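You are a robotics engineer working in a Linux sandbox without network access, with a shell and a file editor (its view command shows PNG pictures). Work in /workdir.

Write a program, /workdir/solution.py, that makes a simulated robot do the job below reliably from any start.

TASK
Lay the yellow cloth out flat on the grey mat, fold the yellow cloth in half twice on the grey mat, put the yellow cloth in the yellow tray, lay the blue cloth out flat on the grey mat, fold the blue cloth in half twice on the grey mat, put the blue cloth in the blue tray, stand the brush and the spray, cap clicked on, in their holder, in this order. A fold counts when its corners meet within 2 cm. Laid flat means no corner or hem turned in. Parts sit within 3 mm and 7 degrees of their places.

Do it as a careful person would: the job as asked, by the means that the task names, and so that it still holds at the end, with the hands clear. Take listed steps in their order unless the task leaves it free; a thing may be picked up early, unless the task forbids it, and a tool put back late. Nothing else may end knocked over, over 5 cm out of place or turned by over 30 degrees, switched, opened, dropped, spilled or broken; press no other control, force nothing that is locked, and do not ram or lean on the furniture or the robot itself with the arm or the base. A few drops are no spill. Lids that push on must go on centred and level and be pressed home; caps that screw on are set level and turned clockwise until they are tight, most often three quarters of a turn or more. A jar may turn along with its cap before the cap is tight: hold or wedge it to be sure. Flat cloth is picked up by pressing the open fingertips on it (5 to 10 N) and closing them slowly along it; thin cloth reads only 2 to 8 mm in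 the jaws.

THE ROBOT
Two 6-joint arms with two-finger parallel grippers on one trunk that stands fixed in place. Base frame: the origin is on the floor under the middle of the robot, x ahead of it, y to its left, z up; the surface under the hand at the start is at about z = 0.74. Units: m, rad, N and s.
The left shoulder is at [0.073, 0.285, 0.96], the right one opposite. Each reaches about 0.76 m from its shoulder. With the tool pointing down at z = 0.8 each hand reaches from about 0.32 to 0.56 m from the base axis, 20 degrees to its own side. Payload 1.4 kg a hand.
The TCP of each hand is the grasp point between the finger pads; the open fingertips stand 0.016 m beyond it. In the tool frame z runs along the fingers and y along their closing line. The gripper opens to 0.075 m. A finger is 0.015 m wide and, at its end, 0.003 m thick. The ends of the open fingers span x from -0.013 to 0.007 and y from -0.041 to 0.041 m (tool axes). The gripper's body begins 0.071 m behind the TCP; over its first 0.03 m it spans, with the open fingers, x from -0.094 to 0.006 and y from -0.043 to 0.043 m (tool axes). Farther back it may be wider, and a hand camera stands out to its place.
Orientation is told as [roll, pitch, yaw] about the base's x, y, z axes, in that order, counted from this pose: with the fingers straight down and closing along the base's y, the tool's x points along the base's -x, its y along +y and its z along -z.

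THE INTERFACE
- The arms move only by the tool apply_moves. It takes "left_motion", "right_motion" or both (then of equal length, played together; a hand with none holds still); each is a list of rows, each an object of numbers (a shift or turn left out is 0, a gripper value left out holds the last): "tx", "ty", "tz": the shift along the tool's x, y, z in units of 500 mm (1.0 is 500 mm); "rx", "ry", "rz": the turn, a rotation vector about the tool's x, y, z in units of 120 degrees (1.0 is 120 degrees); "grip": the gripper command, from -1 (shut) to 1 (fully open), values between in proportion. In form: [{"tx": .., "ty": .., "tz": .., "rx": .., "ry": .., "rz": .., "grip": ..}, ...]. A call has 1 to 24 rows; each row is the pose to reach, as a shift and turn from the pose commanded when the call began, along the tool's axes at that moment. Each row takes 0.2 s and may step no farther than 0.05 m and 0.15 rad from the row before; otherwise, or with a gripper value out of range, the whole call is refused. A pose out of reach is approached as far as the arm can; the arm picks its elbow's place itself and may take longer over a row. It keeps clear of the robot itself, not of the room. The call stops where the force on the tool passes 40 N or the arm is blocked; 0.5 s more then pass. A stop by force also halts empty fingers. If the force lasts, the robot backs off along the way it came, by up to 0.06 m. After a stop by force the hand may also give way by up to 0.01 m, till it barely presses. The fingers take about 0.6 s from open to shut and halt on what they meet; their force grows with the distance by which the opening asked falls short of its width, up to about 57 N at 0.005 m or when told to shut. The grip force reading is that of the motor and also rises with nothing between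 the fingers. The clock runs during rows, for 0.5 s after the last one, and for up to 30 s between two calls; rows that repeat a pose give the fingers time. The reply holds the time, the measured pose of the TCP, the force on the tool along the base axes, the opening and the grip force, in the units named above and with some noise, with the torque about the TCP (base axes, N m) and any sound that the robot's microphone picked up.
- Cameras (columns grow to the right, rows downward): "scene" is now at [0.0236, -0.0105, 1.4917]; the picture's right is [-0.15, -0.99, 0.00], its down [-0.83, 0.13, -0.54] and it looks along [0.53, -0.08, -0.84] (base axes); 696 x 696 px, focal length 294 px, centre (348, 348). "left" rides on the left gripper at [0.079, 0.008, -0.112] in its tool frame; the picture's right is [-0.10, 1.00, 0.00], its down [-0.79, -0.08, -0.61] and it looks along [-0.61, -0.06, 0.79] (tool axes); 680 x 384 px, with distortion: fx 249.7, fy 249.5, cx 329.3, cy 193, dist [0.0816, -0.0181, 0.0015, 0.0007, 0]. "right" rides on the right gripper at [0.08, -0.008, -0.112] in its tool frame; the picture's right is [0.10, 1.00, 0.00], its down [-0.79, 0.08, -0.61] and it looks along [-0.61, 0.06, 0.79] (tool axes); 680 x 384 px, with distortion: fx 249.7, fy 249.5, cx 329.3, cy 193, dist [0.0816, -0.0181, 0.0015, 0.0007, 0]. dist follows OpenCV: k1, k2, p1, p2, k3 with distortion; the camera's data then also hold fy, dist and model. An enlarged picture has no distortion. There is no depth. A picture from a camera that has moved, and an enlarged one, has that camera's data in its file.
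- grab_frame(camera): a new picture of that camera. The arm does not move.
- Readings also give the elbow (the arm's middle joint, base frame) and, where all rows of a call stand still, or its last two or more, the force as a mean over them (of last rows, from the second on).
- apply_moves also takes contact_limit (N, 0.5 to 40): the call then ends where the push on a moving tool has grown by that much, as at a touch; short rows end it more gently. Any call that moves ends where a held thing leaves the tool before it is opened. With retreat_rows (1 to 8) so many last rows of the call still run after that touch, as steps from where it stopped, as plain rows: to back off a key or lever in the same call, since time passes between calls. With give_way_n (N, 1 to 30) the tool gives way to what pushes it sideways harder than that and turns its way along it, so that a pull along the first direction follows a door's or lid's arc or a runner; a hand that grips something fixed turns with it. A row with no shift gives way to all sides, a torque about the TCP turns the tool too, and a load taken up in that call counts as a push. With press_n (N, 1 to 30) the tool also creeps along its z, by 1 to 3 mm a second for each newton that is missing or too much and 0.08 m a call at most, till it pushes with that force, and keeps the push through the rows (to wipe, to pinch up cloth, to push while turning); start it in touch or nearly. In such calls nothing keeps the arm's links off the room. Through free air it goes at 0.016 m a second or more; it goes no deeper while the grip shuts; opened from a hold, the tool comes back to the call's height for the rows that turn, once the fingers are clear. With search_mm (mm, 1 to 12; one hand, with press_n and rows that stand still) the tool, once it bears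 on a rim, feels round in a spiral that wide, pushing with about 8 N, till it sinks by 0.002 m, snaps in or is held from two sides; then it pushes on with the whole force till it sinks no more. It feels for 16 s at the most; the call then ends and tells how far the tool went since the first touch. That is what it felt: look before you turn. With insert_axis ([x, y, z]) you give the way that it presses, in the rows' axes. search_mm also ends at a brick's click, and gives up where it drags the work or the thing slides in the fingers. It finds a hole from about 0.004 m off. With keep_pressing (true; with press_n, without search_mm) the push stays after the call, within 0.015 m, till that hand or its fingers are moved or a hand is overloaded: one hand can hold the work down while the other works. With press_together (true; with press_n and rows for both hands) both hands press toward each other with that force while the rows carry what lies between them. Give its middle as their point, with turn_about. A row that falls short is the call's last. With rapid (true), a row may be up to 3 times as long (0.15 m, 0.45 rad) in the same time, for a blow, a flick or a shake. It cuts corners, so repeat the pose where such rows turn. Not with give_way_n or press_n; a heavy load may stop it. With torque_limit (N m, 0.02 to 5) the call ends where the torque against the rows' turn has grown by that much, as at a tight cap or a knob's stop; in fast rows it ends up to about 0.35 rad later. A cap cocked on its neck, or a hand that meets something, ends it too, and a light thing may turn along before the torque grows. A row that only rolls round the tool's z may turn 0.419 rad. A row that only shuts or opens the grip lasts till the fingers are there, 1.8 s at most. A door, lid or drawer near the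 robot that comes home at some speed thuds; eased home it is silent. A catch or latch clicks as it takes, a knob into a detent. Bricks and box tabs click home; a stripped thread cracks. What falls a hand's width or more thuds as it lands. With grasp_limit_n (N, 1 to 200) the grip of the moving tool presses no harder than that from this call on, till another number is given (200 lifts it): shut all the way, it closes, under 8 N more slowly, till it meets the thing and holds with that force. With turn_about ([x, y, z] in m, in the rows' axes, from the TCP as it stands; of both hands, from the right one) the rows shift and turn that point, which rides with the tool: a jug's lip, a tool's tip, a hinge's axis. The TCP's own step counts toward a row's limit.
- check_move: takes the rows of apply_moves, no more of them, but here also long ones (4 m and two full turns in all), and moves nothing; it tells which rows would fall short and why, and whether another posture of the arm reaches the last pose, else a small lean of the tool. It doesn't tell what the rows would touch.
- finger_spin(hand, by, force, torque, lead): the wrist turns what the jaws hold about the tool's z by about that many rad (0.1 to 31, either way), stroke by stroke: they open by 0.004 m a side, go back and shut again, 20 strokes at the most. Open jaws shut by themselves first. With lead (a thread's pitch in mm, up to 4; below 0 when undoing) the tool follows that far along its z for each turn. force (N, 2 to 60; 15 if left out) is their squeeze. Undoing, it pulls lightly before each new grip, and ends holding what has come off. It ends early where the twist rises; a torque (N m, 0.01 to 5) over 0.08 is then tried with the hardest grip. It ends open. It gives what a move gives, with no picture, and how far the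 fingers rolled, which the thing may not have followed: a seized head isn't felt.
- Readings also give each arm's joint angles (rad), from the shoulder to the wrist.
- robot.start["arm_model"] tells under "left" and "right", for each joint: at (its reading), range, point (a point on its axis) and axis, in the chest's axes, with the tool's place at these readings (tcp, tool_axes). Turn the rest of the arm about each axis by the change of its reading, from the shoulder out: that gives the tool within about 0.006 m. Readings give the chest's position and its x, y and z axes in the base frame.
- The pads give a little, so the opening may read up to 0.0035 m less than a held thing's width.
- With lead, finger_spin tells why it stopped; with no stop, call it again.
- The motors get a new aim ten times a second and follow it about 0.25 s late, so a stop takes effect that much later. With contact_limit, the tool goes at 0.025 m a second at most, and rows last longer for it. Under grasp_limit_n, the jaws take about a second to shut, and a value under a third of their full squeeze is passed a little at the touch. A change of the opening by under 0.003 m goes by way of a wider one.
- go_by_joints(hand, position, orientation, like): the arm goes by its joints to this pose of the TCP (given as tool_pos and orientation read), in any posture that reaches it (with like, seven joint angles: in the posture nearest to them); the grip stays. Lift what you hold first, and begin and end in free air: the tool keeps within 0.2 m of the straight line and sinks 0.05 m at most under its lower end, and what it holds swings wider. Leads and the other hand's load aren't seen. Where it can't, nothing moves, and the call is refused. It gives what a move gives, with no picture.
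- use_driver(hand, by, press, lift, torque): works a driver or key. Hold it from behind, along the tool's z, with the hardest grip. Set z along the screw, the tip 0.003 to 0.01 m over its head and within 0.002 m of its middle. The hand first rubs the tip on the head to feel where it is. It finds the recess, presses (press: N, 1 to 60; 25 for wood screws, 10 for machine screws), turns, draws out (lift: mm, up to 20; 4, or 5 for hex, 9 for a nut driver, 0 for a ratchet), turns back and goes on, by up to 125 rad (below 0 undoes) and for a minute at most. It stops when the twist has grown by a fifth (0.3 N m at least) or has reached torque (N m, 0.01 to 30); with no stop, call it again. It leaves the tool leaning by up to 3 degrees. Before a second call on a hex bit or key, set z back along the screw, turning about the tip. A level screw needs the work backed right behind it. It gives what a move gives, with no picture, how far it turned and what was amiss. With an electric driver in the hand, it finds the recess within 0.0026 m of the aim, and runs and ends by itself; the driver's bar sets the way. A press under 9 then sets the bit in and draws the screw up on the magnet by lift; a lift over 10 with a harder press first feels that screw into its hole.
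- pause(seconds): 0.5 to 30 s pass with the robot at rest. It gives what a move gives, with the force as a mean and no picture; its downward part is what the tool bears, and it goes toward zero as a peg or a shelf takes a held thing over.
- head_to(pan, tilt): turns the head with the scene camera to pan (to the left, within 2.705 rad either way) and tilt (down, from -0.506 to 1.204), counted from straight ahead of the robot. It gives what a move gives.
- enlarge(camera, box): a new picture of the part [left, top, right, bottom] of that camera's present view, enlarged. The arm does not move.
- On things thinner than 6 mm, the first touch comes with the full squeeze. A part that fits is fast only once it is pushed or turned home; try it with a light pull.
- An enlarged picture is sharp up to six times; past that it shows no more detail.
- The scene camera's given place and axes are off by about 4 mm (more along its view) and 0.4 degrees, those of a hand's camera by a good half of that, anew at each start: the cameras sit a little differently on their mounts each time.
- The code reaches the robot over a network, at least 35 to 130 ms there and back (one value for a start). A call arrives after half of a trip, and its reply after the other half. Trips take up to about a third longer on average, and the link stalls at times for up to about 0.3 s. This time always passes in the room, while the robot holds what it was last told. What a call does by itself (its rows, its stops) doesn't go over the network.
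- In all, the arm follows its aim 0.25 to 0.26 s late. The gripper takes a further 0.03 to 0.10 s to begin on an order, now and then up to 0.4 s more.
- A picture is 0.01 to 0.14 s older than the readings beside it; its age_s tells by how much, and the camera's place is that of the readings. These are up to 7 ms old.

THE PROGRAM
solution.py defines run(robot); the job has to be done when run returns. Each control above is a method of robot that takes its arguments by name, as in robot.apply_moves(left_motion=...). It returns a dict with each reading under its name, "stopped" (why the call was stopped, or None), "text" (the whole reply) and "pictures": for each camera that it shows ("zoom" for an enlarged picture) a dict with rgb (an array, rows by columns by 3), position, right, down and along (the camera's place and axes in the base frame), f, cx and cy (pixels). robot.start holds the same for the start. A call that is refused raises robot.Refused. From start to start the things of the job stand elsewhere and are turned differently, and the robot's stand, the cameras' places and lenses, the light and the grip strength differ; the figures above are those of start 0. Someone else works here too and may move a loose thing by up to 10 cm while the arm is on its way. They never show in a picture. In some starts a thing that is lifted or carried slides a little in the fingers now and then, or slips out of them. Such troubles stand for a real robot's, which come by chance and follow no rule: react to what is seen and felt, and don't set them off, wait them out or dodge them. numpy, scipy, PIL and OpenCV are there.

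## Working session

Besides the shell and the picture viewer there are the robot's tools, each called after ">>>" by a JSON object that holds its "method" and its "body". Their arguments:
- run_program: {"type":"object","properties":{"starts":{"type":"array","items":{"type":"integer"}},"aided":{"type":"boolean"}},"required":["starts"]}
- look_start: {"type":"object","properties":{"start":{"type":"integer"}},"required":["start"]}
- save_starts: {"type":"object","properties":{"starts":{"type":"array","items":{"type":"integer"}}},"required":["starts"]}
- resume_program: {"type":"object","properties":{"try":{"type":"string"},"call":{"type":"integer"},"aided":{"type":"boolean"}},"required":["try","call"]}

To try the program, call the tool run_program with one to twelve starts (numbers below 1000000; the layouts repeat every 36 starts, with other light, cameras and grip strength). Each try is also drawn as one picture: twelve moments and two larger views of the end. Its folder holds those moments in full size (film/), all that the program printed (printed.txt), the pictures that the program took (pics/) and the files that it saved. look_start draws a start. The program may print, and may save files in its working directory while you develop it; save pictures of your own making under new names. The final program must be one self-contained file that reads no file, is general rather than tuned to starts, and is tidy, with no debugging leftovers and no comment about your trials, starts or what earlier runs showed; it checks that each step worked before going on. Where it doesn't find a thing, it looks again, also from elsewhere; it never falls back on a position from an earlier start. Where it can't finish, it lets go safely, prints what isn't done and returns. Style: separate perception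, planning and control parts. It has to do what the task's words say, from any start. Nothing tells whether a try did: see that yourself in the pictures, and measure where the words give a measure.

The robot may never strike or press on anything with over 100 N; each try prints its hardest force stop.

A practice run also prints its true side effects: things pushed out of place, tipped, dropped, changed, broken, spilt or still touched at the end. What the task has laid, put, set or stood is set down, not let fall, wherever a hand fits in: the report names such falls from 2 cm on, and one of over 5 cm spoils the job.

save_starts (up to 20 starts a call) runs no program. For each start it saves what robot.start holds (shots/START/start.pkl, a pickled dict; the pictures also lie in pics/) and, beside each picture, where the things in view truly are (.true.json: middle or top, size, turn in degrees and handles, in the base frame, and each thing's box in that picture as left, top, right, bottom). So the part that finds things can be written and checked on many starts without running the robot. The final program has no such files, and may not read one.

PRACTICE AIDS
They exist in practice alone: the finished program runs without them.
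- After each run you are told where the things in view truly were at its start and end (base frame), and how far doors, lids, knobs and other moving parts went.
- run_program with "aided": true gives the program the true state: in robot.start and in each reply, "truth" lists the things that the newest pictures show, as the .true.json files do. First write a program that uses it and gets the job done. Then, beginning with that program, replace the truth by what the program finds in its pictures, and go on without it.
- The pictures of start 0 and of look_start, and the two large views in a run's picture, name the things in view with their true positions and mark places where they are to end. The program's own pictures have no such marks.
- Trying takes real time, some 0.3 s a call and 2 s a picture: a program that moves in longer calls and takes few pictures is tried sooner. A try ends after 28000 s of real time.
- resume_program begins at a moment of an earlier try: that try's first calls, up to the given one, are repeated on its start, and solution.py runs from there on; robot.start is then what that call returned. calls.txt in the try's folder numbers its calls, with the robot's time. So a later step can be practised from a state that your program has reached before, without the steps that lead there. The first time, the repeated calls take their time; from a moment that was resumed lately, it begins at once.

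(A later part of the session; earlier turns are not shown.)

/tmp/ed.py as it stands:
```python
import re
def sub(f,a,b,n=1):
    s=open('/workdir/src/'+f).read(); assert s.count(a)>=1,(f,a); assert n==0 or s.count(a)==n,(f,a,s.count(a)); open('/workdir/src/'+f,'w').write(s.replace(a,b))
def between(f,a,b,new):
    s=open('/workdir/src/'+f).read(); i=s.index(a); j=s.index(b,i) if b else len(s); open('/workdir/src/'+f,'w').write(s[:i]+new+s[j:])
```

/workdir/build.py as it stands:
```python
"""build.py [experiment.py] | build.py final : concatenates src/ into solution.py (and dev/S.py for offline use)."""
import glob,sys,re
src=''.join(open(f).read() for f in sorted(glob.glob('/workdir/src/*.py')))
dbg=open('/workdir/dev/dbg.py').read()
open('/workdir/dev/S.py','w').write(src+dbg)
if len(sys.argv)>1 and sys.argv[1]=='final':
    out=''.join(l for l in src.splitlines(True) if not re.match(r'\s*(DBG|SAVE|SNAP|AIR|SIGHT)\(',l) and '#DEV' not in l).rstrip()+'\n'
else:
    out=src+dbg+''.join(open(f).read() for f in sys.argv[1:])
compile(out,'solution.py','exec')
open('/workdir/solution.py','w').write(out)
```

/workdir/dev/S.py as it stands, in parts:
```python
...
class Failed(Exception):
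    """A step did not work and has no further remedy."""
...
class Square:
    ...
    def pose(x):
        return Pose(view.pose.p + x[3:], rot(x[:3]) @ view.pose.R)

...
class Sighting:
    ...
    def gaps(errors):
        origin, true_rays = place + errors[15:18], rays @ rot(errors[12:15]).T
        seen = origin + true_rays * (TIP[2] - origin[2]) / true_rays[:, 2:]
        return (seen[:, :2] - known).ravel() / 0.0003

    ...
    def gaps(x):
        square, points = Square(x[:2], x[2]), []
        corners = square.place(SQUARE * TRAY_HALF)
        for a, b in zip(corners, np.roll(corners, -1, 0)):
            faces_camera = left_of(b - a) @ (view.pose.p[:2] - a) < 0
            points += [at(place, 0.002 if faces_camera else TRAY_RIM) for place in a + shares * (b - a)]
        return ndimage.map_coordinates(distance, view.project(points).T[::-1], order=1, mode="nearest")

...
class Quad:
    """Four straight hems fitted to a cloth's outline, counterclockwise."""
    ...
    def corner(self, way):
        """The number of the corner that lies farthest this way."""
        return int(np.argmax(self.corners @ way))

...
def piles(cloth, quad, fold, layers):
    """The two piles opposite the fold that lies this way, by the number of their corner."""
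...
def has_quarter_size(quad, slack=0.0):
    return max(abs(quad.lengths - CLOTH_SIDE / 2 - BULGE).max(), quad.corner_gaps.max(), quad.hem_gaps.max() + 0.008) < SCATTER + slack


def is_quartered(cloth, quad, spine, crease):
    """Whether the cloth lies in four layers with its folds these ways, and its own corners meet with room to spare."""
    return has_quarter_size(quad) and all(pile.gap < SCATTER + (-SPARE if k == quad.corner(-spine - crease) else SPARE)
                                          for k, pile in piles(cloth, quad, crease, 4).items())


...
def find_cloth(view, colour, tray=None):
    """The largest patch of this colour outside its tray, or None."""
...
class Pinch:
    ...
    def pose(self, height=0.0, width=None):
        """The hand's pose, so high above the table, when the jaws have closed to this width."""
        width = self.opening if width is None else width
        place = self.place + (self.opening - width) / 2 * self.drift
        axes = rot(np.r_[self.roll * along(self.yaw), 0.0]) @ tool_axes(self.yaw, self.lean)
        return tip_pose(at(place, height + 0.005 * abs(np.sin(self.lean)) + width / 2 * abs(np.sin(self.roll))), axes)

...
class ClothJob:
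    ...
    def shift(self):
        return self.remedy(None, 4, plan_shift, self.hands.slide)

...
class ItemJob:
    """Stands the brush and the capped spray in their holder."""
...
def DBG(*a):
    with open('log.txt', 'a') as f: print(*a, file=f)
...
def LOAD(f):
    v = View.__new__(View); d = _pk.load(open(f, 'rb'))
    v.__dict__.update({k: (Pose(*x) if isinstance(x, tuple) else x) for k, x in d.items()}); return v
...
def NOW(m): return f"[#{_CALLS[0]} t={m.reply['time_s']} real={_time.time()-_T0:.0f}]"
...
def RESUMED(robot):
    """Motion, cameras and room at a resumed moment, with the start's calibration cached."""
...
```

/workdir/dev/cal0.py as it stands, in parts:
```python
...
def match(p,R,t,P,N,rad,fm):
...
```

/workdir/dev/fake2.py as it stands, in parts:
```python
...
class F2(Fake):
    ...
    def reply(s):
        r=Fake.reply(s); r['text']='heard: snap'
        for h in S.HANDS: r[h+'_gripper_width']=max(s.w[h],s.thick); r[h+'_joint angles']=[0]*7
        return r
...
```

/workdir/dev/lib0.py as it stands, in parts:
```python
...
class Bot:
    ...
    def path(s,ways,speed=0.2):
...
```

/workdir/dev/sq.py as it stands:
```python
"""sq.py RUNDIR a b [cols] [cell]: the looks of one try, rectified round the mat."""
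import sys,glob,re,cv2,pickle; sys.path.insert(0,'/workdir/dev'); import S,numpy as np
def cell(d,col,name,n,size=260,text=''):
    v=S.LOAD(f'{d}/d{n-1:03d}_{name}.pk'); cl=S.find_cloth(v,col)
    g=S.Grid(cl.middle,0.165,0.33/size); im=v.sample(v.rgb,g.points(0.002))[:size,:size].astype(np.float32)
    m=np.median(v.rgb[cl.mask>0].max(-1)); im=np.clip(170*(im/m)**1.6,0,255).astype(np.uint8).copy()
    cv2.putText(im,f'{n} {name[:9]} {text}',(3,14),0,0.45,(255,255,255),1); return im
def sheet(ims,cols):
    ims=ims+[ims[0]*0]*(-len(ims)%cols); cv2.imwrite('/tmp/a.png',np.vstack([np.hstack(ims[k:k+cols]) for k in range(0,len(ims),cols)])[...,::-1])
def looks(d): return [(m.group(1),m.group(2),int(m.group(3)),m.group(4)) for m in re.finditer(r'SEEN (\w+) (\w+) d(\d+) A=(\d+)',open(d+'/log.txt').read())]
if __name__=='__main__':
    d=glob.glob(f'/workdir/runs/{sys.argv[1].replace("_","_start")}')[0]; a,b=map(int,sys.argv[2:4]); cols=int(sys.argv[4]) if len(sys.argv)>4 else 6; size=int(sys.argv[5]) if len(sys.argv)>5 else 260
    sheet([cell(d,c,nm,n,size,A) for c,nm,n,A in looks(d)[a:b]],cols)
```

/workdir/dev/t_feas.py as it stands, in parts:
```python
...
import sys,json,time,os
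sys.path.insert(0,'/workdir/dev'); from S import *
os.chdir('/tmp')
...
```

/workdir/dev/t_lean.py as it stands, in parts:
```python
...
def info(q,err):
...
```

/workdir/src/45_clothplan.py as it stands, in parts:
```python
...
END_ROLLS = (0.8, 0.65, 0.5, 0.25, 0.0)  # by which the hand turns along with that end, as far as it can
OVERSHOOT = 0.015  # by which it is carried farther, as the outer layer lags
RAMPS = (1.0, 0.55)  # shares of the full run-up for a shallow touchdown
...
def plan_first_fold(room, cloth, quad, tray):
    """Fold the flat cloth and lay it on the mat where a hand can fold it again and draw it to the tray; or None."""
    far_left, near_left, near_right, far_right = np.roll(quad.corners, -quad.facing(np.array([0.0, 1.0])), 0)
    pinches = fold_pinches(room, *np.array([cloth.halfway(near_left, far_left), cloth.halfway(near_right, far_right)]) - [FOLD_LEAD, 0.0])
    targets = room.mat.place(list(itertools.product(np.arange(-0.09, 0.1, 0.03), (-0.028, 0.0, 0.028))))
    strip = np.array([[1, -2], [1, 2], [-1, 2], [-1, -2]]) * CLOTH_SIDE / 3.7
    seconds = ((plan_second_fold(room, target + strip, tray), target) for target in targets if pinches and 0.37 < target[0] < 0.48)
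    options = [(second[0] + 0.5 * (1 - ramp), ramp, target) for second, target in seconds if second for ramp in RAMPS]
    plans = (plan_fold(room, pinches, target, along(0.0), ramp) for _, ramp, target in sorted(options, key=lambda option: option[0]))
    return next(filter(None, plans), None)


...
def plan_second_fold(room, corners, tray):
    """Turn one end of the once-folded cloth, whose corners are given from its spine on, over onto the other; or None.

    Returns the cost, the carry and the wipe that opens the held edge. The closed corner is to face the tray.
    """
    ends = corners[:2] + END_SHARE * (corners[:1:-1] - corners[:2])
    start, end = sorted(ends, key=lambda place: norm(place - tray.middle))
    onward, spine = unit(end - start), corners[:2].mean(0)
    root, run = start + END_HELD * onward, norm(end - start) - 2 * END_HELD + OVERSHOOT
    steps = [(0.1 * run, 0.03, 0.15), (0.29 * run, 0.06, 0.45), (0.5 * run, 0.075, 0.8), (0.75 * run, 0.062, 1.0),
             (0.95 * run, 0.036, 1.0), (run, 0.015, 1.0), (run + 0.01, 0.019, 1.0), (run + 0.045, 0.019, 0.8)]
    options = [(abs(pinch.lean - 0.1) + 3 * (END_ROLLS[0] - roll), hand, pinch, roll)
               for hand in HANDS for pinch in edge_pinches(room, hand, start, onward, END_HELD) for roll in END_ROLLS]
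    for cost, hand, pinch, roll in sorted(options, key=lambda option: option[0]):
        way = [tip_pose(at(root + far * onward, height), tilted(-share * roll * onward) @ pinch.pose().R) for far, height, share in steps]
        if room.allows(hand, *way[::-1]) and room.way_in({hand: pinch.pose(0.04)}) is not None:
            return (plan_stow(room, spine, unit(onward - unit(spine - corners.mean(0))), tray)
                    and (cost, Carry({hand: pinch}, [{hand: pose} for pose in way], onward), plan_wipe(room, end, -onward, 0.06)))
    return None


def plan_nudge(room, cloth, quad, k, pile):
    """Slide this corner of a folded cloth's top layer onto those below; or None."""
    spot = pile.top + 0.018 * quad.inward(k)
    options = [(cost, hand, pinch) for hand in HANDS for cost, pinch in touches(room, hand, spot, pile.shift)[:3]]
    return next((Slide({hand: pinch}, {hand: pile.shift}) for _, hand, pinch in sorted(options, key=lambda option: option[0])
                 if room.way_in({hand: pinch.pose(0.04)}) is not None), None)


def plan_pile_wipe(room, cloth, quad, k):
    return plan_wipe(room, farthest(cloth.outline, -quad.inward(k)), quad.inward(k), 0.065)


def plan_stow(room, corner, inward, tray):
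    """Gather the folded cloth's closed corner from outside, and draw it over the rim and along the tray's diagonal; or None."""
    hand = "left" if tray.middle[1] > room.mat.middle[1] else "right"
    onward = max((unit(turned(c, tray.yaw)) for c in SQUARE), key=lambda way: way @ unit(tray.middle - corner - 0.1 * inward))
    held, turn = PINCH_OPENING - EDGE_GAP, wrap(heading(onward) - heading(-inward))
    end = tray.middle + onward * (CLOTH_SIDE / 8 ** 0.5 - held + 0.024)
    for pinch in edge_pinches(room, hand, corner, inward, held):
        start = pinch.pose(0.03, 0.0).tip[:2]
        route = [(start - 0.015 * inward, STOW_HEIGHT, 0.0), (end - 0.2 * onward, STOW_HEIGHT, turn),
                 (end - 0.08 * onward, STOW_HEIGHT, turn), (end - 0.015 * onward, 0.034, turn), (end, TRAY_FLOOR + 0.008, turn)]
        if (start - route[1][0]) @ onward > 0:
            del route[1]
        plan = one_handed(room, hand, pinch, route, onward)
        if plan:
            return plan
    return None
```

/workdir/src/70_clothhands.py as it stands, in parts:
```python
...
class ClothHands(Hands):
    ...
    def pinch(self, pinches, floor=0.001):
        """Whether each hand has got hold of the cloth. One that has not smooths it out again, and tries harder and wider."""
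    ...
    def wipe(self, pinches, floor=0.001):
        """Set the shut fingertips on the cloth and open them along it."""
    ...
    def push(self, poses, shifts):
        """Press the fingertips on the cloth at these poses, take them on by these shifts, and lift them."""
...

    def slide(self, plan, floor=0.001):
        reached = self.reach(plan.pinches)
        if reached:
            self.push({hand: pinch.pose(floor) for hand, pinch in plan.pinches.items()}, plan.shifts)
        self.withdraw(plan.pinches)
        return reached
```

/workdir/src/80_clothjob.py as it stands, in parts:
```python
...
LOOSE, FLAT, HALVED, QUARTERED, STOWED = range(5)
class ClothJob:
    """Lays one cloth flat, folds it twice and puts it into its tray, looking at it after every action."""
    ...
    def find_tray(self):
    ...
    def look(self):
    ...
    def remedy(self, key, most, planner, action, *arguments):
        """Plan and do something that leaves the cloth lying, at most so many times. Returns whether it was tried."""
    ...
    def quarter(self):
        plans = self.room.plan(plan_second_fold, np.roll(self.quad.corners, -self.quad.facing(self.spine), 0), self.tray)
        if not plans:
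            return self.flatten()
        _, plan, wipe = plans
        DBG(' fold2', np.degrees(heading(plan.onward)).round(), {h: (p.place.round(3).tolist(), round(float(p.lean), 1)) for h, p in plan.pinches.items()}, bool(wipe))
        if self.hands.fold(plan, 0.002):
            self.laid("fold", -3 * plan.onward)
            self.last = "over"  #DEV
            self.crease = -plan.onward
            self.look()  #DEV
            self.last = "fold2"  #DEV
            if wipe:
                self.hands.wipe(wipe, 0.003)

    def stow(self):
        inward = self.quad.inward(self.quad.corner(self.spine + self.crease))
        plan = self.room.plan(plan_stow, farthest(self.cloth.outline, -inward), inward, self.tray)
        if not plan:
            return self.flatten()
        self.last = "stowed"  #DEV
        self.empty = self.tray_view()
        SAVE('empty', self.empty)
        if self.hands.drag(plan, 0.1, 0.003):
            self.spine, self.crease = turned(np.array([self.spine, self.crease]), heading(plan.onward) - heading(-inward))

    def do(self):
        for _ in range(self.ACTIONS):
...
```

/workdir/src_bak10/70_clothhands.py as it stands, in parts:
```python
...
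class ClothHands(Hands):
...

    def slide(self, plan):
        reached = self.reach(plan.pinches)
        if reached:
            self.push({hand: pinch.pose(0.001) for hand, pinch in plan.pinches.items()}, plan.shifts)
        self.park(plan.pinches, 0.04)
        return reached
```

```bash
cd /workdir; cat src/50_control.py
```

```text
# ----------------------------------------------------------------------------
# Control: moves, cameras and touches
# ----------------------------------------------------------------------------

ROW_TIME, MAX_ROWS = 0.2, 24
FREE_GRIP = 200.0  # the grasp limit that is none


def grip_value(opening):
    return float(np.clip(2 * opening / FULL_OPENING - 1, -1, 1))


class Motion:
    """Moves the hands between true poses, keeping track of what is commanded."""

    def __init__(self, robot):
        self.robot = robot
        self.reply = robot.start
        self.arms = {hand: Arm(hand) for hand in HANDS}
        self.command = {hand: self.reading(hand) for hand in HANDS}
        self.adrift = dict.fromkeys(HANDS, False)
        self.snaps = 0  # how many have been heard
        self.opening = {hand: FULL_OPENING if self.width(hand) > 0.07 else self.width(hand) for hand in HANDS}

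    def call(self, name, **arguments):
        reply = getattr(self.robot, name)(**arguments)
        if "left_tool_pos" in reply:
            self.reply = reply
        self.snaps += bool(re.search("heard:.*(snap|click)", reply["text"]))
        return reply

    def reading(self, hand):
        turn = Rotation.from_euler("xyz", self.reply[hand + "_orientation"]).as_matrix()
        return Pose(np.array(self.reply[hand + "_tool_pos"], float), turn @ POINTING_DOWN)

    def pose(self, hand):
        return self.arms[hand].true_pose(self.reading(hand))

    def width(self, hand):
        return self.reply[hand + "_gripper_width"]

    def squeeze(self, hand):
        return self.reply[hand + "_gripper_force"]

    def force(self, hand):
        return np.array(self.reply[hand + "_force"], float)

    def _rows(self, hand, steps):
        start, rows = self.command[hand], []
        for pose, opening in steps:
            shift = start.R.T @ (pose.p - start.p) / 0.5
            turn = rot_vector(start.R.T @ pose.R) / np.radians(120)
            values = map(float, (*shift, *turn, grip_value(opening)))
            rows.append(dict(zip(("tx", "ty", "tz", "rx", "ry", "rz", "grip"), values)))
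        return rows

    def _short_rows(self, rows, scale):
        """The rows cut up so that none steps too far, each with the number of the row that it came from."""
        last, result = self.command, []
        for number, row in enumerate(rows):
            poses = {hand: self.arms[hand].within_reach(pose) for hand, (pose, _) in row.items()}
            count = 1 + int(max(max(norm(pose.p - last[hand].p) / 0.049, norm(rot_vector(last[hand].R.T @ pose.R)) / 0.147)
                                for hand, pose in poses.items()) / scale)
            result += [(number, {hand: (last[hand].towards(pose, (k + 1) / count), row[hand][1]) for hand, pose in poses.items()})
                       for k in range(count)]
            last = poses
        return result

    def play(self, steps, persist=False, **options):
        """Run rows of (commanded pose, opening) per hand. Returns why they ended early, or None.

        With persist they go on after a row that falls short or in which the jaws come up empty.
        """
        rows = [{hand: way[min(k, len(way) - 1)] for hand, way in steps.items()} for k in range(max(map(len, steps.values())))]
        while rows:
            short = self._short_rows(rows, 3 if options.get("rapid") else 1)
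            numbers, part = zip(*short[:MAX_ROWS])
            reply = self.call("apply_moves", **{hand + "_motion": self._rows(hand, [row[hand] for row in part])
                                                for hand in steps}, **options)
            cut = reply["stopped"] or " ".join(f"{key} {reply[key]}" for key in reply if "out of reach" in key)
            row = re.search(r"row (\d+)", cut)
            done = int(np.clip(int(row.group(1)), 1, len(part))) if row else len(part)
            for hand in steps:
                self.command[hand], self.opening[hand] = part[done - 1][hand]
            for hand in HANDS:
                if reply["stopped"] or f"{hand} hand" in cut:
                    only_turned = not reply["stopped"] and all(float(way) < 0.002 for way in re.findall(r"short by ([\d.]+) m", cut) or [1])
                    self.command[hand] = Pose((self.command[hand] if only_turned else self.reading(hand)).p, self.reading(hand).R)
                    self.adrift[hand] |= not reply["stopped"]
            if cut and not (persist and ("out of reach" in cut or "left the tool" in cut)):
                return cut
            rows = rows[numbers[done - 1] + 1:] if cut else [row for _, row in short[MAX_ROWS:]]
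        return None

    def resume_command(self, hand):
        """In free air, command the pose anew if a row has fallen short or the hand is far from it."""
        if self.adrift[hand] or norm(self.lead(hand).p) > 0.025:
            command = self.command[hand]
            angles = Rotation.from_matrix(command.R @ POINTING_DOWN).as_euler("xyz")
            try:
                self.call("go_by_joints", hand=hand, position=command.p.tolist(), orientation=angles.tolist(),
                          like=list(self.reply[hand + "_joint angles"]))
                self.adrift[hand] = False
            except self.robot.Refused:
                pass

    def steps(self, ways, speed, openings=None, leads=None):
        """Rows through the true poses in ways, all hands passing theirs together."""
        rows = {hand: [] for hand in ways}
        last, passed = dict(self.command), {hand: self.reading(hand) for hand in ways}
        for poses in zip(*ways.values()):
            aims = {hand: self.arms[hand].reading_for(pose) for hand, pose in zip(ways, poses)}
            goal = {hand: aim.led(leads[hand]) if leads else self.arms[hand].overcoming(passed[hand], aim)
                    for hand, aim in aims.items()}
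            passed = aims
            count = max(max(norm(goal[hand].p - last[hand].p) / (speed * ROW_TIME),
                            norm(rot_vector(last[hand].R.T @ goal[hand].R)) / 0.14) for hand in ways)
            count = max(1, int(np.ceil(count)))
            for hand in ways:
                opening = (openings or {}).get(hand, self.opening[hand])
                rows[hand] += [(last[hand].towards(goal[hand], (k + 1) / count), opening) for k in range(count)]
            last.update(goal)
        return rows

    def move(self, ways, speed=0.22, openings=None, leads=None, **options):
        return self.play(self.steps(ways, speed, openings, leads), **options)

    def travel(self, ways, openings=None, **options):
        """Go through these true poses in free air, turning the joints evenly."""
        rows = {hand: [] for hand in ways}
        last = {hand: self.arms[hand].joints(self.command[hand]) for hand in ways}
        for poses in zip(*ways.values()):
            goal = {hand: self.arms[hand].joints(self.arms[hand].reading_for(pose)) for hand, pose in zip(ways, poses)}
            for count in itertools.count(1):
                part = {hand: [self.arms[hand].chain(q)[0] for q in np.linspace(last[hand], goal[hand], count + 1)]
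                        for hand in ways}
                if all(norm(b.p - a.p) < 0.06 and norm(rot_vector(a.R.T @ b.R)) < 0.24
                       for way in part.values() for a, b in zip(way, way[1:])):
                    break
            for hand in ways:
                rows[hand] += [(pose, (openings or {}).get(hand, self.opening[hand])) for pose in part[hand][1:]]
            last = goal
        for hand, way in rows.items():
            (end, opening), before = way.pop(), way[-1][0] if way else self.command[hand]
            way += [(before.towards(end, share), opening) for share in (0.55, 0.85, 1.0, 1.0)]
        return self.play(rows, rapid=True, **options)

    def lead(self, hand):
        """How far the command is ahead of the reading."""
        command, reading = self.command[hand], self.reading(hand)
        return Pose(command.p - reading.p, command.R @ reading.R.T)

    def press(self, poses, force):
        """From just above, press down at these true poses. Returns the leads that keep the push."""
        lags = {hand: self.lead(hand) for hand in poses}
        leads = {hand: lags[hand].led(self.arms[hand].give(pose, -force * UP)) for hand, pose in poses.items()}
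        rows = self.steps({hand: [pose] for hand, pose in poses.items()}, 0.1, leads=lags)
        for hand, pose in poses.items():
            touch, opening = rows[hand][-1]
            push = self.arms[hand].reading_for(pose).led(leads[hand])
            rows[hand] += [(touch, opening), (push, opening)]
        self.play(rows)
        return leads

    def settle(self, goals, reach=0.0015, turn=0.006, tries=4):
        """Push the commands on until the hands, which trail them, stand at these true poses."""
        goals = {hand: self.arms[hand].reading_for(pose) for hand, pose in goals.items()}
        for _ in range(tries):
            steps = {}
            for hand, goal in goals.items():
                arm, now = self.arms[hand], self.reading(hand)
                if norm(goal.tip - now.tip) > reach or norm(rot_vector(goal.R @ now.R.T)) > turn:
                    q, aimed = arm.joints(now), arm.joints(self.command[hand])
                    error = np.clip(arm.joints(goal) - q, -0.03, 0.03)
                    lead = np.sign(error) * np.clip(np.sign(error) * (aimed - q), 0.6 * arm.LAG, 3 * arm.LAG)
                    aim = arm.chain(np.where(abs(error) > min(0.0012, reach), q + error + lead, aimed))[0]
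                    steps[hand] = [(aim, self.opening[hand])]
            if not steps:
                return None
            cut = self.play(steps)
            if cut:
                return cut
        return None

    def grip(self, openings, rows=1, **options):
        """Take the jaws to these openings evenly, with the hands standing still."""
        return self.play({hand: [(self.command[hand], self.opening[hand] + (goal - self.opening[hand]) * (k + 1) / rows)
                                 for k in range(rows)] for hand, goal in openings.items()}, **options)


class Cameras:
    """Takes pictures and gives them their cameras' true poses."""

    def __init__(self, motion):
        self.motion = motion
        self.correction = Pose(np.zeros(3), np.eye(3))
        self.wide, self.head = {}, None

    def _take(self, camera, name, **arguments):
        reply = self.motion.call(name, camera=camera, **arguments)
        view = View(next(iter(reply["pictures"].values())))
        if camera == "scene":
            view.pose = Pose(view.told.p + self.correction.p, self.correction.R @ view.told.R)
        else:
            view.pose = self.motion.arms[camera].true_camera(self.motion.reading(camera), view.told)
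        return view

    def whole(self, camera):
        self.wide[camera] = self._take(camera, "grab_frame")
        return self.wide[camera]

    def enlarged(self, camera, box):
        return self._take(camera, "enlarge", box=[int(round(v)) for v in box])

    def scene(self, places, border=0.0, height=0.0):
        """An enlarged scene picture that holds these places on the table."""
        wide = self.wide["scene"]
        corners = [at(place + border * corner, z) for place in np.atleast_2d(places)
                   for corner in SQUARE for z in (0.0, height)]
        pixels = wide.project(corners)
        size = len(wide.rgb)
        half = float(np.clip(np.ptp(pixels, axis=0).max() / 2, size / 12, size / 2))
        middle = np.clip((pixels.min(0) + pixels.max(0)) / 2, half, size - half)
        return self.enlarged("scene", [*(middle - half), *(middle + half)])

    def glance(self, find):
        """Turn the head this way and that until find(view) gives something, and turn it back."""
        pan, tilt = self.head
        for more_pan, more_tilt in ((0.0, 0.0), (0.4, -0.1), (-0.4, -0.1)):
            self.motion.call("head_to", pan=pan + more_pan, tilt=tilt + more_tilt)
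            found = find(self.enlarged("scene", [140, 140, 556, 556]))
            if found:
                break
        self.motion.call("head_to", pan=pan, tilt=tilt)
        return found

    def close_up(self, hand, points):
        """An enlarged picture from a hand that holds these points."""
        wide = self.whole(hand)
        pixels, size = wide.project(points), np.array(wide.rgb.shape[1::-1])
        half = size / 2 * np.clip((np.ptp(pixels, axis=0) / size).max(), 0.25, 0.7)
        middle = np.clip((pixels.min(0) + pixels.max(0)) / 2, half, size - half)
        return self.enlarged(hand, [*(middle - half), *(middle + half)])


def by_hand(way):
    """A list of poses per hand, from a list of steps that each give every hand's pose."""
    return {hand: [step[hand] for step in way] for hand in way[0]}


class Hands:
    """Takes the hands between their parking places and the work."""

    def __init__(self, motion, cameras, room):
        self.motion, self.cameras, self.room = motion, cameras, room

    def approach(self, poses, openings=None):
        """Whether the hands got from their parking places to these poses."""
        via = self.room.way_in(poses)
        if via is None: DBG(' APPROACH no way')  #DEV
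        if via is None or self.motion.travel(by_hand(via + [poses]), openings, persist=True):
            return False
        for hand in poses:
            self.motion.resume_command(hand)
        if any(norm(self.motion.pose(hand).tip - pose.tip) > 0.02 for hand, pose in poses.items()): DBG(' APPROACH off', [((self.motion.pose(hand).tip - pose.tip) * 1e3).round() for hand, pose in poses.items()])  #DEV
        return all(norm(self.motion.pose(hand).tip - pose.tip) < 0.035 for hand, pose in poses.items())

    def park(self, hands, rise=0.0):
        motion, poses = self.motion, {hand: self.motion.pose(hand) for hand in hands}
        if rise:
            poses = {hand: self.room.raised(hand, pose, rise * UP) or pose.moved(rise * UP) for hand, pose in poses.items()}
            motion.move(by_hand([poses]), speed=0.15, persist=True)
        parked, via = {hand: parking_pose(hand) for hand in hands}, self.room.way_in(poses)
        if via is not None or len(hands) == 1:
            motion.travel(by_hand((via or []) + [parked]), persist=True)
            for hand in hands:
                motion.resume_command(hand)
        if len(hands) > 1:
            for hand in 2 * sorted(hands, key=lambda hand: not self.room.swing_is_free(poses, {**poses, hand: parked[hand]})):
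                if not self.is_parked(hand):
                    self.park([hand])

    def is_parked(self, hand):
        return norm(self.motion.pose(hand).p - parking_pose(hand).p) < 0.05

    def stand_down(self):
        """Set down whatever a hand still holds, and park both."""
        for hand in HANDS:
            if self.motion.opening[hand] == 0:
                pose = self.motion.pose(hand)
                if self.motion.width(hand) > 0.0005:
                    self.motion.move({hand: [pose.moved((TABLE + 0.01 - pose.tip[2]) * UP)]}, speed=0.05, contact_limit=6)
                self.motion.grip({hand: PINCH_OPENING})
            if not self.is_parked(hand):
                self.park([hand], 0.06)
```

View /tmp/a.png

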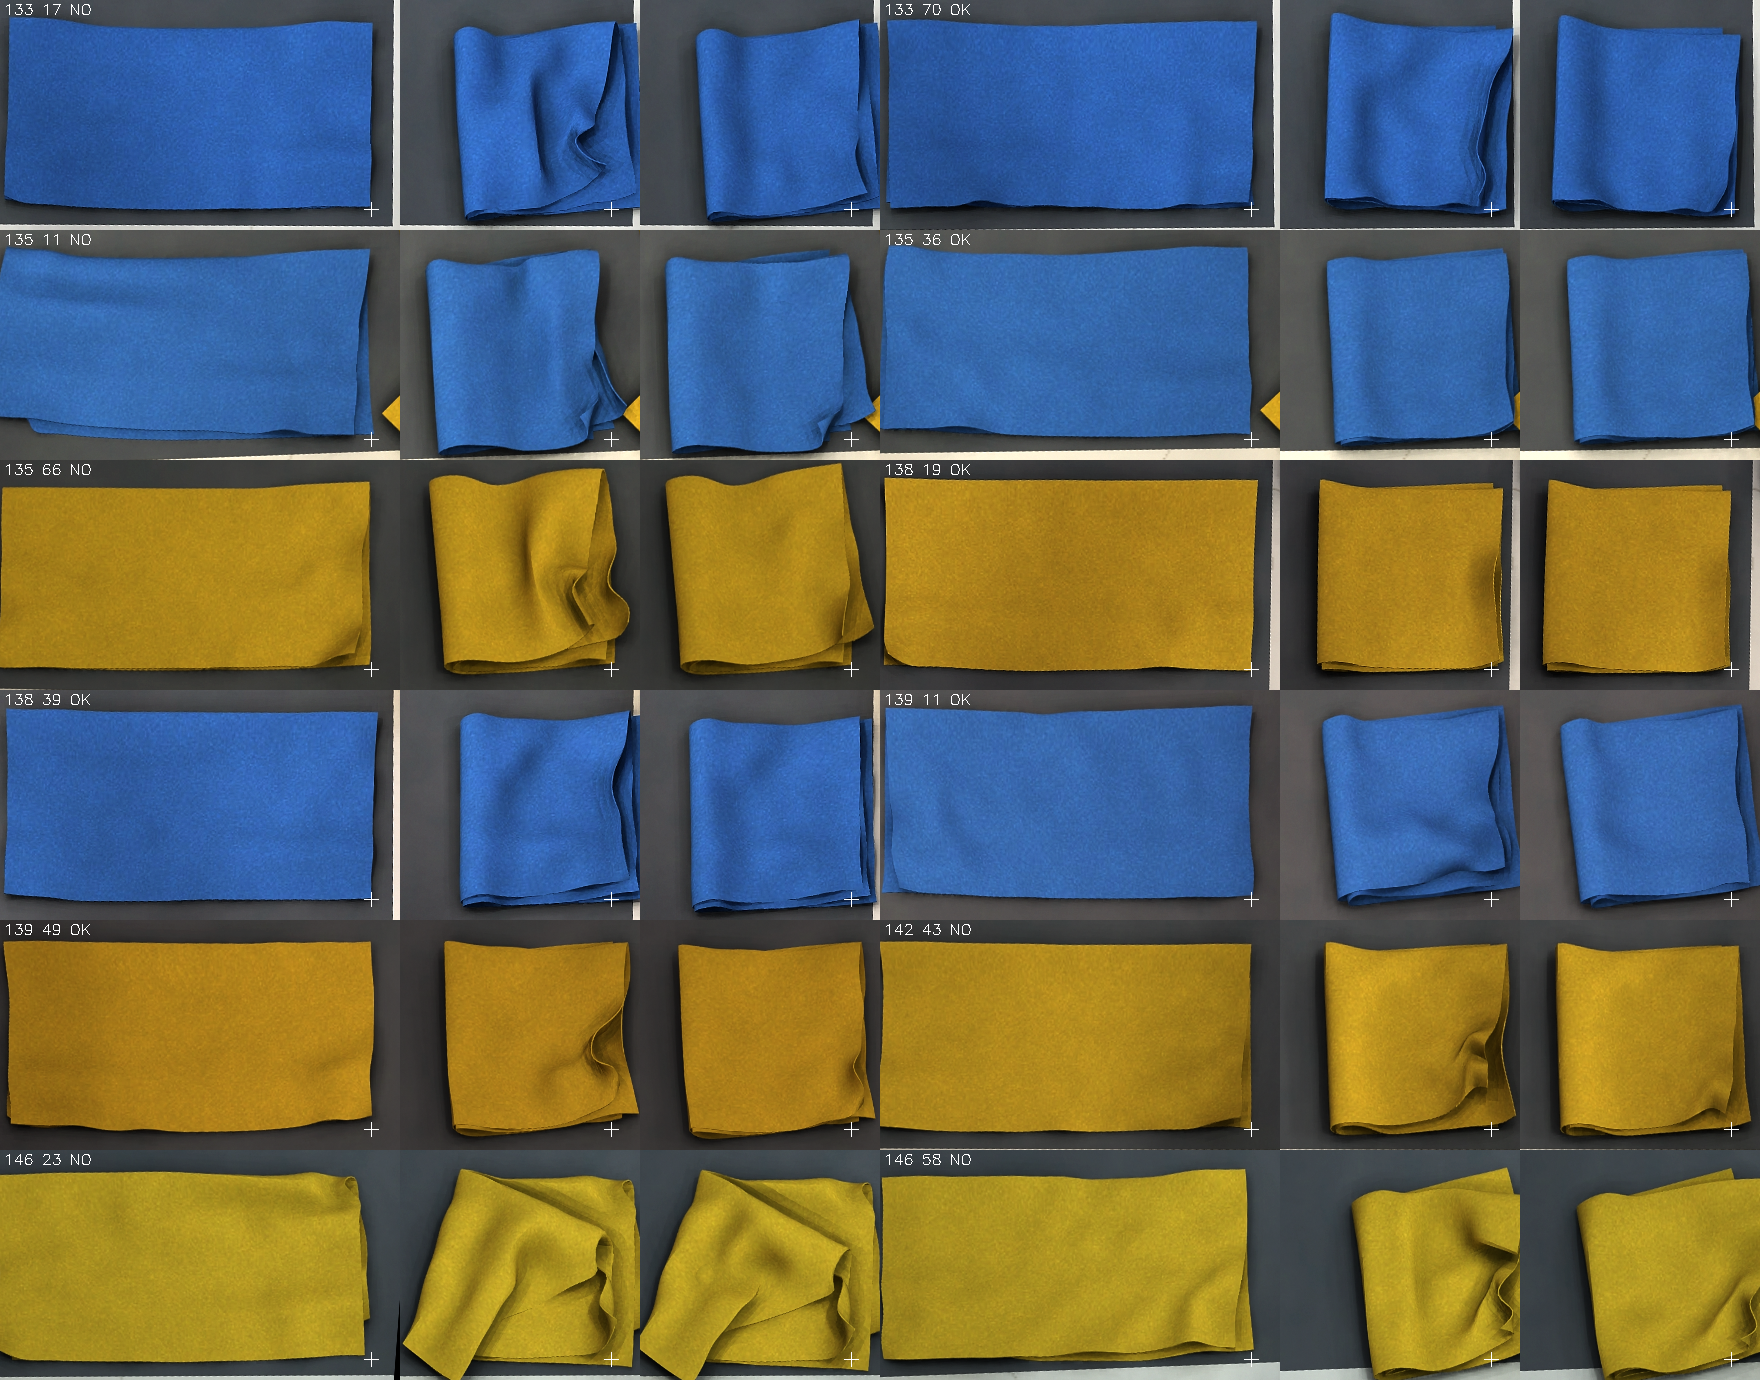

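```bash
cd /workdir; grep -n -B6 -A4 "stopped in row 3" runs/074_start139/log.txt | cut -c1-260; grep -n "^#11[2-5] " runs/074_start139/texts.txt | cut -c1-600;  grep -n -B3 -A3 "stopped in row 3" runs/074_start159/log.txt | cut -c1-260
```

```text
38- carried l [0.465 0.247] z=9.9 tilt=0.3 w=1.8 g=55 F=[-7.  0.  2.] | r [0.466 0.021] z=8.7 tilt=-0.2 w=2.2 g=6 F=[-6. -4.  2.] t=135.9 #99
39- carried l [0.469 0.247] z=12.8 tilt=-0.1 w=18.0 g=0 F=[-8. -0.  2.] | r [0.467 0.02 ] z=10.2 tilt=-0.0 w=18.5 g=0 F=[-4. -2.  2.] t=138.4 #101
40- carried l [0.494 0.247] z=13.5 tilt=0.1 w=18.0 g=0 F=[-7. -0.  1.] | r [0.494 0.019] z=11.1 tilt=-0.2 w=18.5 g=0 F=[-11.  -5.   1.] t=139.6 #102
41-SEEN blue fold1 d011 A=333 len [128, 254, 133, 256] cgap [2, 0, 2, 4] hgap 2 tips [0.9, 1.0, 0.9, 0.9] over -12 [#108 t=144.0 real=163]
42-STATE 2
43- fold2 90.0 {'left': ([0.408, 0.021], 0.1)} True
44:   ! 114 apply_moves stopped in row 3 (left hand): the force on the tool passed its limit at 40 N (the readings are from after the stop); the commanded pose is now the measured one []
45- landed 10.0 l [0.407 0.023] z=3.4 tilt=2.5 w=49.7 g=0 F=[ 0. -1.  1.] t=152.0 #114 miss [[-0.3, 2.2]]
46- closed l [0.406 0.041] z=1.2 tilt=0.8 w=4.8 g=7 F=[ 3. -5. 10.] t=154.4 #115
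47- squeezed l [0.406 0.041] z=1.2 tilt=0.8 w=4.8 g=8 F=[ 2. -4. 11.] t=155.2 #116
48- carried l [0.403 0.236] z=12.4 tilt=-38.9 w=2.1 g=55 F=[-5. -3.  3.] t=159.2 #117
112:#112 apply_moves rows=1 dt=0.8 time_s: 150.0 | left_tool_pos: [0.4044, 0.0083, 0.7673] | left_force: [-1.6, 0.4, 1.5] | left_gripper_width: 0.0497 | left_gripper_force: 0.0 | left_joint angles: [0.693, 0.949, 0.0, 1.279, 0.834, 1.716, 0.705] | right_tool_pos: [0.3363, -0.3451, 1.1471] | right_force: [1.0, 0.6, 1.8] | right_gripper_width: 0.0185 | right_gripper_force: 0.0 | right_joint angles: [-0.227, -0.304, 0.0, 1.52, 1.187, 1.408, -0.199] | left joints allow a turn about the tool's z of: [2.793, -1.222]
113:#113 apply_moves rows=1 dt=0.7 time_s: 150.7 | left_tool_pos: [0.4057, 0.0077, 0.7671] | left_force: [4.7, -4.4, -0.1] | left_gripper_width: 0.0497 | left_gripper_force: 0.0 | left_joint angles: [0.693, 0.948, 0.0, 1.281, 0.827, 1.717, 0.705] | right_tool_pos: [0.3363, -0.3451, 1.1471] | right_force: [1.7, 0.6, 2.2] | right_gripper_width: 0.0185 | right_gripper_force: 0.0 | right_joint angles: [-0.227, -0.304, 0.0, 1.52, 1.187, 1.408, -0.199] | left joints allow a turn about the tool's z of: [2.793, -1.222]
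114:#114 apply_moves rows=3 dt=1.3 time_s: 152.0 | left_tool_pos: [0.405, 0.0098, 0.7615] | left_force: [0.5, -0.9, 1.0] | left_gripper_width: 0.0497 | left_gripper_force: 0.0 | left_joint angles: [0.689, 0.949, 0.0, 1.302, 0.801, 1.716, 0.705] | right_tool_pos: [0.3365, -0.3449, 1.1471] | right_force: [0.5, 0.9, -0.2] | right_gripper_width: 0.0185 | right_gripper_force: 0.0 | right_joint angles: [-0.227, -0.304, 0.0, 1.52, 1.185, 1.408, -0.199] | left joints allow a turn about the tool's z of: [2.793, -1.222] | stops so far: 1, the hardest at 40 N | stopped in row 3 (left hand): the force on 
115:#115 apply_moves rows=9 dt=2.4 time_s: 154.4 | left_tool_pos: [0.4041, 0.0288, 0.7593] | left_force: [2.6, -5.0, 10.5] | left_gripper_width: 0.0048 | left_gripper_force: 7.3 | left_joint angles: [0.653, 0.887, 0.0, 1.435, 0.705, 1.691, 0.658] | right_tool_pos: [0.3364, -0.3449, 1.147] | right_force: [0.2, 0.4, -0.2] | right_gripper_width: 0.0185 | right_gripper_force: 0.0 | right_joint angles: [-0.227, -0.304, 0.0, 1.52, 1.185, 1.408, -0.199] | left joints allow a turn about the tool's z of: [2.793, -1.396] | stops so far: 1, the hardest at 40 N
67-SEEN blue fold1 d017 A=329 len [263, 126, 255, 128] cgap [5, 3, 0, 2] hgap 3 tips [0.6, 1.0, 1.0, 1.0] over -10 [#164 t=230.5 real=249]
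68-STATE 2
69- fold2 91.0 {'left': ([0.435, 0.018], 0.1)} True
70:   ! 170 apply_moves stopped in row 3 (left hand): the force on the tool passed its limit at 40 N (the readings are from after the stop); the commanded pose is now the measured one []
71- landed 10.0 l [0.435 0.018] z=3.0 tilt=2.4 w=50.4 g=0 F=[ 2. -2.  0.] t=238.5 #170 miss [[-0.3, 0.2]]
72- closed l [0.436 0.036] z=1.6 tilt=0.7 w=4.5 g=6 F=[ 3. -5. 11.] t=240.9 #171
73- squeezed l [0.435 0.036] z=1.5 tilt=0.7 w=4.5 g=6 F=[ 2. -4. 10.] t=241.7 #172
```

```bash
cd /workdir; cp -r src src_bak11; cat > /tmp/ed1.py <<'EOF'
import sys; sys.path.insert(0,'/workdir/dev')
from ed import *
between('45_clothplan.py','def plan_nudge','def plan_pile_wipe','')
sub('45_clothplan.py','OVERSHOOT = 0.015','OVERSHOOT = 0.021')
sub('45_clothplan.py','''(0.29 * run, 0.06, 0.45), (0.5 * run, 0.075, 0.8), (0.75 * run, 0.062, 1.0),
             (0.95 * run, 0.036, 1.0), (run, 0.015, 1.0), (run + 0.01, 0.019, 1.0), (run + 0.045, 0.019, 0.8)]''','''(0.29 * run, 0.062, 0.45), (0.5 * run, 0.078, 0.8), (0.75 * run, 0.064, 1.0),
             (0.95 * run, 0.036, 1.0), (run, 0.015, 1.0), (run + 0.01, 0.019, 1.0), (run + 0.045, 0.022, 0.8)]''')
sub('45_clothplan.py','held + 0.024)','held + 0.012)')
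sub('70_clothhands.py','''    def slide(self, plan, floor=0.001):''','''    def slide(self, plan):''')
sub('70_clothhands.py','''self.push({hand: pinch.pose(floor) for''','''self.push({hand: pinch.pose(0.001) for''')
sub('80_clothjob.py','''            if wipe:
                self.hands.wipe(wipe, 0.003)
''','''            if wipe:
                self.wipe_pile(wipe)
            self.even_pile()

    def wipe_pile(self, plan):
        self.hands.wipe(plan, 0.003)

    def even_pile(self):
        """Wipe the top layer toward the open corner while that lags behind the others."""
        while True:
            self.look()
            if not (self.cloth and has_quarter_size(self.quad, 0.01) and not is_quartered(self.cloth, self.quad, self.spine, self.crease)
                    and self.remedy(None, 2, plan_pile_wipe, self.wipe_pile, self.quad.corner(-self.spine - self.crease))):
                return
''')
EOF
python3 /tmp/ed1.py; cat > dev/e42.py <<'EOF'
LIMIT = 800
NO = int(_os.getcwd().split('start')[-1].split('_')[0]) if 'start' in _os.getcwd() else 0
ClothJob.is_flat = lambda self: self.cloth.area > 0.060 and self.quad.corner_gaps.max() < 0.012 and self.quad.lengths.min() > 0.238 and self.quad.lengths.max() < 0.266 and self.quad.hem_gaps.max() < 0.0095
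def DEV_HOOK(job):
    t = job.hands.motion.reply['time_s']
    if t > LIMIT - 80 * (job.state == LOOSE): raise Failed('time')
def run(robot):
    try:
        order = 'blue yellow' if NO % 2 else 'yellow blue'
        m, c, room = RESUMED(robot); DBG(order)
        jobs = {cc: ClothJob(m, c, room, cc, s) for cc, s in (('yellow', 1), ('blue', -1))}
        for j in jobs.values(): j.find_tray()
        items = ItemJob(m, c, room)
        for what in order.split():
            try:
                if m.reply['time_s'] > LIMIT - 150: break
                j = jobs[what]; items.look(); j.do(); DBG('DONE', what, NOW(m))
            except Failed as e: DBG('FAILED', e); break
    except Exception:
        import traceback; DBG(traceback.format_exc())
EOF
sed -i 's/(-0.028, 0.0, 0.028))))/(-0.016, 0.0, 0.016))))/' src/45_clothplan.py; python3 build.py dev/e42.py; (python3 dev/t_feas.py 0.383 0.433 > /tmp/f1.txt & python3 dev/t_feas.py 0.483 0.533 > /tmp/f2.txt; wait); cat /tmp/f1.txt /tmp/f2.txt
```

```text
[ 0.383 -0.04 ] | f1 0.5 [ 0.   -0.02] r 0.1 endtilt 39 wipe [('r', 0.1)] st (45, 0.3) | f1 0.5 [0.   0.02] l 0.5 endtilt -39 wipe [('l', 0.1)] st (-45, 0.1) 5s
[0.383 0.01 ] | f1 0.5 [ 0.   -0.02] r 0.3 endtilt 39 wipe [('r', 0.1)] st (45, 0.2) | f1 0.5 [0. 0.] l 0.3 endtilt -39 wipe [('l', 0.1)] st (-45, 0.2) 5s
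[0.383 0.06 ] | f1 0.5 [0.03 0.02] l 0.6 endtilt 25 wipe [('l', 0.1)] st (45, 0.1) | f1 0.5 [0. 0.] l 0.1 endtilt -39 wipe [('l', 0.1)] st (-45, 0.3) 6s
[0.383 0.11 ] | f1 0.5 [0.   0.02] l 0.6 endtilt 39 wipe [('l', 0.1)] st (45, 0.1) | f1 0.5 [ 0.   -0.02] l 0.1 endtilt -39 wipe [('l', 0.1)] st (-45, 0.4) 5s
[0.383 0.16 ] | f1 0.5 [0.   0.02] l 0.3 endtilt 39 wipe [('l', 0.1)] st (45, 0.1) | f1 0.5 [ 0.   -0.02] l 0.1 endtilt -39 wipe [('l', 0.1)] st (-45, 0.5) 6s
[ 0.433 -0.04 ] | f1 1.0 [ 0.   -0.02] r 0.3 endtilt 39 wipe [('r', 0.1)] st (45, 0.4) | f1 0.5 [-0.03  0.02] l 0.6 endtilt -39 wipe [('l', 0.1)] st (-45, 0.2) 7s
[0.433 0.01 ] | f1 1.0 [ 0.   -0.02] r 0.5 endtilt 39 wipe [('r', 0.1)] st (45, 0.3) | f1 1.0 [0.   0.02] l 0.4 endtilt -39 wipe [('l', 0.1)] st (-45, 0.4) 8s
[0.433 0.06 ] | f1 1.0 [0.   0.02] l 0.7 endtilt 25 wipe [('l', 0.1)] st (45, 0.2) | f1 1.0 [0.   0.02] l 0.2 endtilt -39 wipe [('l', 0.1)] st (-45, 0.5) 8s
[0.433 0.11 ] | f1 1.0 [0.   0.02] l 0.6 endtilt 33 wipe [('l', 0.1)] st (45, 0.1) | f1 1.0 [0. 0.] l 0.1 endtilt -39 wipe [('l', 0.1)] st (-45, 0.6) 7s
[0.433 0.16 ] | f1 1.0 [0.   0.02] l 0.5 endtilt 39 wipe [('l', 0.1)] st (45, 0.1) | f1 1.0 [ 0.   -0.02] l 0.1 endtilt -39 wipe [('l', 0.1)] st (-45, 0.7) 6s
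[ 0.483 -0.04 ] | f1 1.0 [-0.06 -0.02] r 0.2 endtilt 39 wipe [('r', 0.1)] st (45, 0.4) | f1 1.0 [-0.06  0.02] l 0.6 endtilt -39 wipe [('l', 0.1)] st (-45, 0.2) 4s
[0.483 0.01 ] | f1 1.0 [-0.06 -0.02] r 0.5 endtilt 39 wipe [('r', 0.1)] st (45, 0.3) | f1 1.0 [-0.06  0.02] l 0.4 endtilt -39 wipe [('l', 0.1)] st (-45, 0.3) 6s
[0.483 0.06 ] | f1 1.0 [-0.06  0.02] l 0.7 endtilt 25 wipe [('l', 0.1)] st (45, 0.1) | f1 1.0 [-0.06  0.02] l 0.2 endtilt -39 wipe [('l', 0.1)] st (-45, 0.5) 6s
[0.483 0.11 ] | f1 1.0 [-0.06  0.02] l 0.5 endtilt 33 wipe [('l', 0.1)] st (45, 0.1) | f1 1.0 [-0.06 -0.02] l 0.1 endtilt -39 wipe [('l', 0.1)] st (-45, 0.5) 6s
[0.483 0.16 ] | f1 1.0 [-0.06  0.02] l 0.4 endtilt 39 wipe [('l', 0.1)] st (45, 0.1) | f1 1.0 [-0.06 -0.02] l 0.1 endtilt -39 wipe [('l', 0.1)] st (-45, 0.6) 5s
[ 0.533 -0.04 ] | f1 1.0 [-0.09 -0.02] r 0.3 endtilt 39 wipe [('r', 0.1)] st (45, 0.5) | f1 1.0 [-0.09  0.02] l 0.7 endtilt -33 wipe [('l', 0.1)] st (-45, 0.3) 4s
[0.533 0.01 ] | f1 1.0 [-0.09 -0.02] r 0.5 endtilt 39 wipe [('r', 0.1)] st (45, 0.4) | f1 1.0 [-0.09  0.02] l 0.4 endtilt -39 wipe [('l', 0.1)] st (-45, 0.4) 4s
[0.533 0.06 ] | f1 1.0 [-0.09  0.02] l 0.7 endtilt 25 wipe [('l', 0.1)] st (45, 0.2) | f1 1.0 [-0.09 -0.  ] l 0.3 endtilt -39 wipe [('l', 0.1)] st (-45, 0.5) 3s
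[0.533 0.11 ] | f1 1.0 [-0.09  0.02] l 0.6 endtilt 33 wipe [('l', 0.1)] st (45, 0.1) | f1 1.0 [-0.09  0.  ] l 0.1 endtilt -39 wipe [('l', 0.1)] st (-45, 0.6) 4s
[0.533 0.16 ] | f1 None | f1 None 0s
```

```bash
cd /workdir; cat > dev/q10.py <<'EOF'
"""q10.py RUNS: fold-2 results by hand and lean."""
import sys; sys.path.insert(0,'/workdir/dev')
from sq import *
R=[]
for run in sys.argv[1].split(','):
 for d in sorted(glob.glob(f'/workdir/runs/{run}_*')):
  T=open(d+'/log.txt').read().split('\n')
  for i,l in enumerate(T):
    m=re.match(r" fold2 (\S+) \{'(\w)\w+': \(\[(.*?)\], (\S+)\)",l)
    if not m: continue
    j=i+1; info=[]; gaps=[]
    while j<len(T) and not T[j].startswith('STATE'):
        if T[j].startswith(' landed') and not any(x.startswith('w') for x in info): info.append(T[j].split('miss ')[1])
        if T[j].startswith(' closed'): info.append(re.search(r'w=\S+',T[j])[0])
        s=re.match(r'SEEN (\w+) (fold2|pile_wipe) d(\d+)',T[j])
        if s:
            cl=S.find_cloth(S.LOAD(f'{d}/d{int(s[3])-1:03d}_{s[2]}.pk'),s[1]); q=S.Quad(cl); sp=np.array([1.,0]); c=np.array([0,1. if s[1]=='yellow' else -1.])
            P=S.piles(cl,q,c,4); k=q.corner(-sp-c); g=(int(s[3]),round(P[k].gap*1e3) if k in P else -1,round(-P[k].shift@c*1e3) if k in P else -1)
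            if not gaps or gaps[-1][0]!=g[0]-2 or not T[j-1].startswith('SEEN'): gaps.append(g)
        j+=1
    R.append((float(m[4]),m[2],d[-3:],m[3],' '.join(info),gaps,T[j] if j<len(T) else ''))
for r in sorted(R): print(*r)
EOF
python3 dev/q10.py 074
```

```text
0.1 l 135 0.429, -0.003 [[-0.3, 0.2]] w=4.9 [(40, 5, 5)] STATE 3
0.1 l 139 0.408, 0.021 [[-0.3, 2.2]] w=4.8 [(15, 14, 13)] STATE 3
0.1 l 154 0.418, 0.014 [[0.6, -0.6]] w=2.7 [(73, 20, 16)] STATE 0
0.1 l 154 0.436, 0.009 [[-2.1, 1.6]] w=2.5 [(47, 10, -2)] STATE 3
0.1 l 159 0.431, 0.019 [[-0.4, 1.4]] w=8.2 w=5.7 [(44, 23, 22)] STATE 0
0.1 l 159 0.432, 0.022 [[-0.1, 0.2]] w=5.4 [(69, 27, 11)] STATE 0
0.1 l 159 0.435, 0.018 [[-0.3, 0.2]] w=4.5 [(21, 21, 14)] STATE 0
0.2 l 135 0.436, -0.01 [[-2.9, 2.0]] w=1.8 [(15, 46, 30)] STATE 0
0.3 l 139 0.408, 0.303 [[-3.4, -0.2]] w=5.3 [(53, 11, 11)] STATE 3
0.3 r 148 0.431, 0.051 [[-1.8, -1.0]] w=4.9 [(19, 21, -1)] STATE 0
0.3 r 148 0.437, 0.054 [[-1.9, 0.4]] w=5.7 [(32, 12, 9)] STATE 3
0.3 r 158 0.432, 0.045 [[-3.8, -1.6]] w=4.2 [(17, 34, -8)] STATE 0
0.3 r 158 0.434, 0.049 [[-3.5, -1.5]] w=3.3 [(74, 15, 14)] STATE 3
0.4 l 133 0.428, -0.077 [[-3.7, 1.1]] w=4.1 [(21, 22, 21)] STATE 0
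0.4 l 133 0.433, -0.076 [[-1.4, -0.1]] w=2.9 [(74, 14, 14)] STATE 3
0.4 l 138 0.421, -0.076 [[-3.4, 2.9]] w=4.5 [(43, 14, 13)] STATE 3
0.4 r 138 0.418, 0.096 [[-2.5, -1.4]] w=4.9 [(23, 5, -3)] STATE 3
0.5 l 146 0.423, 0.255 [[-10.3, 1.9]] w=3.6 [(62, 40, 38)] STATE 0
0.5 l 154 0.417, 0.293 [[-3.3, -0.1]] w=11.0 w=2.3 [(19, 14, 14)] STATE 3
0.6 l 135 0.43, 0.252 [[-10.8, 1.4]] w=2.1 [(70, 31, 16)] STATE 0
0.6 l 146 0.423, 0.252 [[-8.4, 1.0]] w=1.6 [(27, 60, -35)] STATE 0
0.7 l 142 0.384, 0.2 [[-2.0, 1.9]] w=2.5 [(47, 18, 16)] STATE 0
0.7 l 148 0.434, -0.124 [[-3.8, 1.6]] w=4.2 [(62, 34, 33)] STATE 0
```

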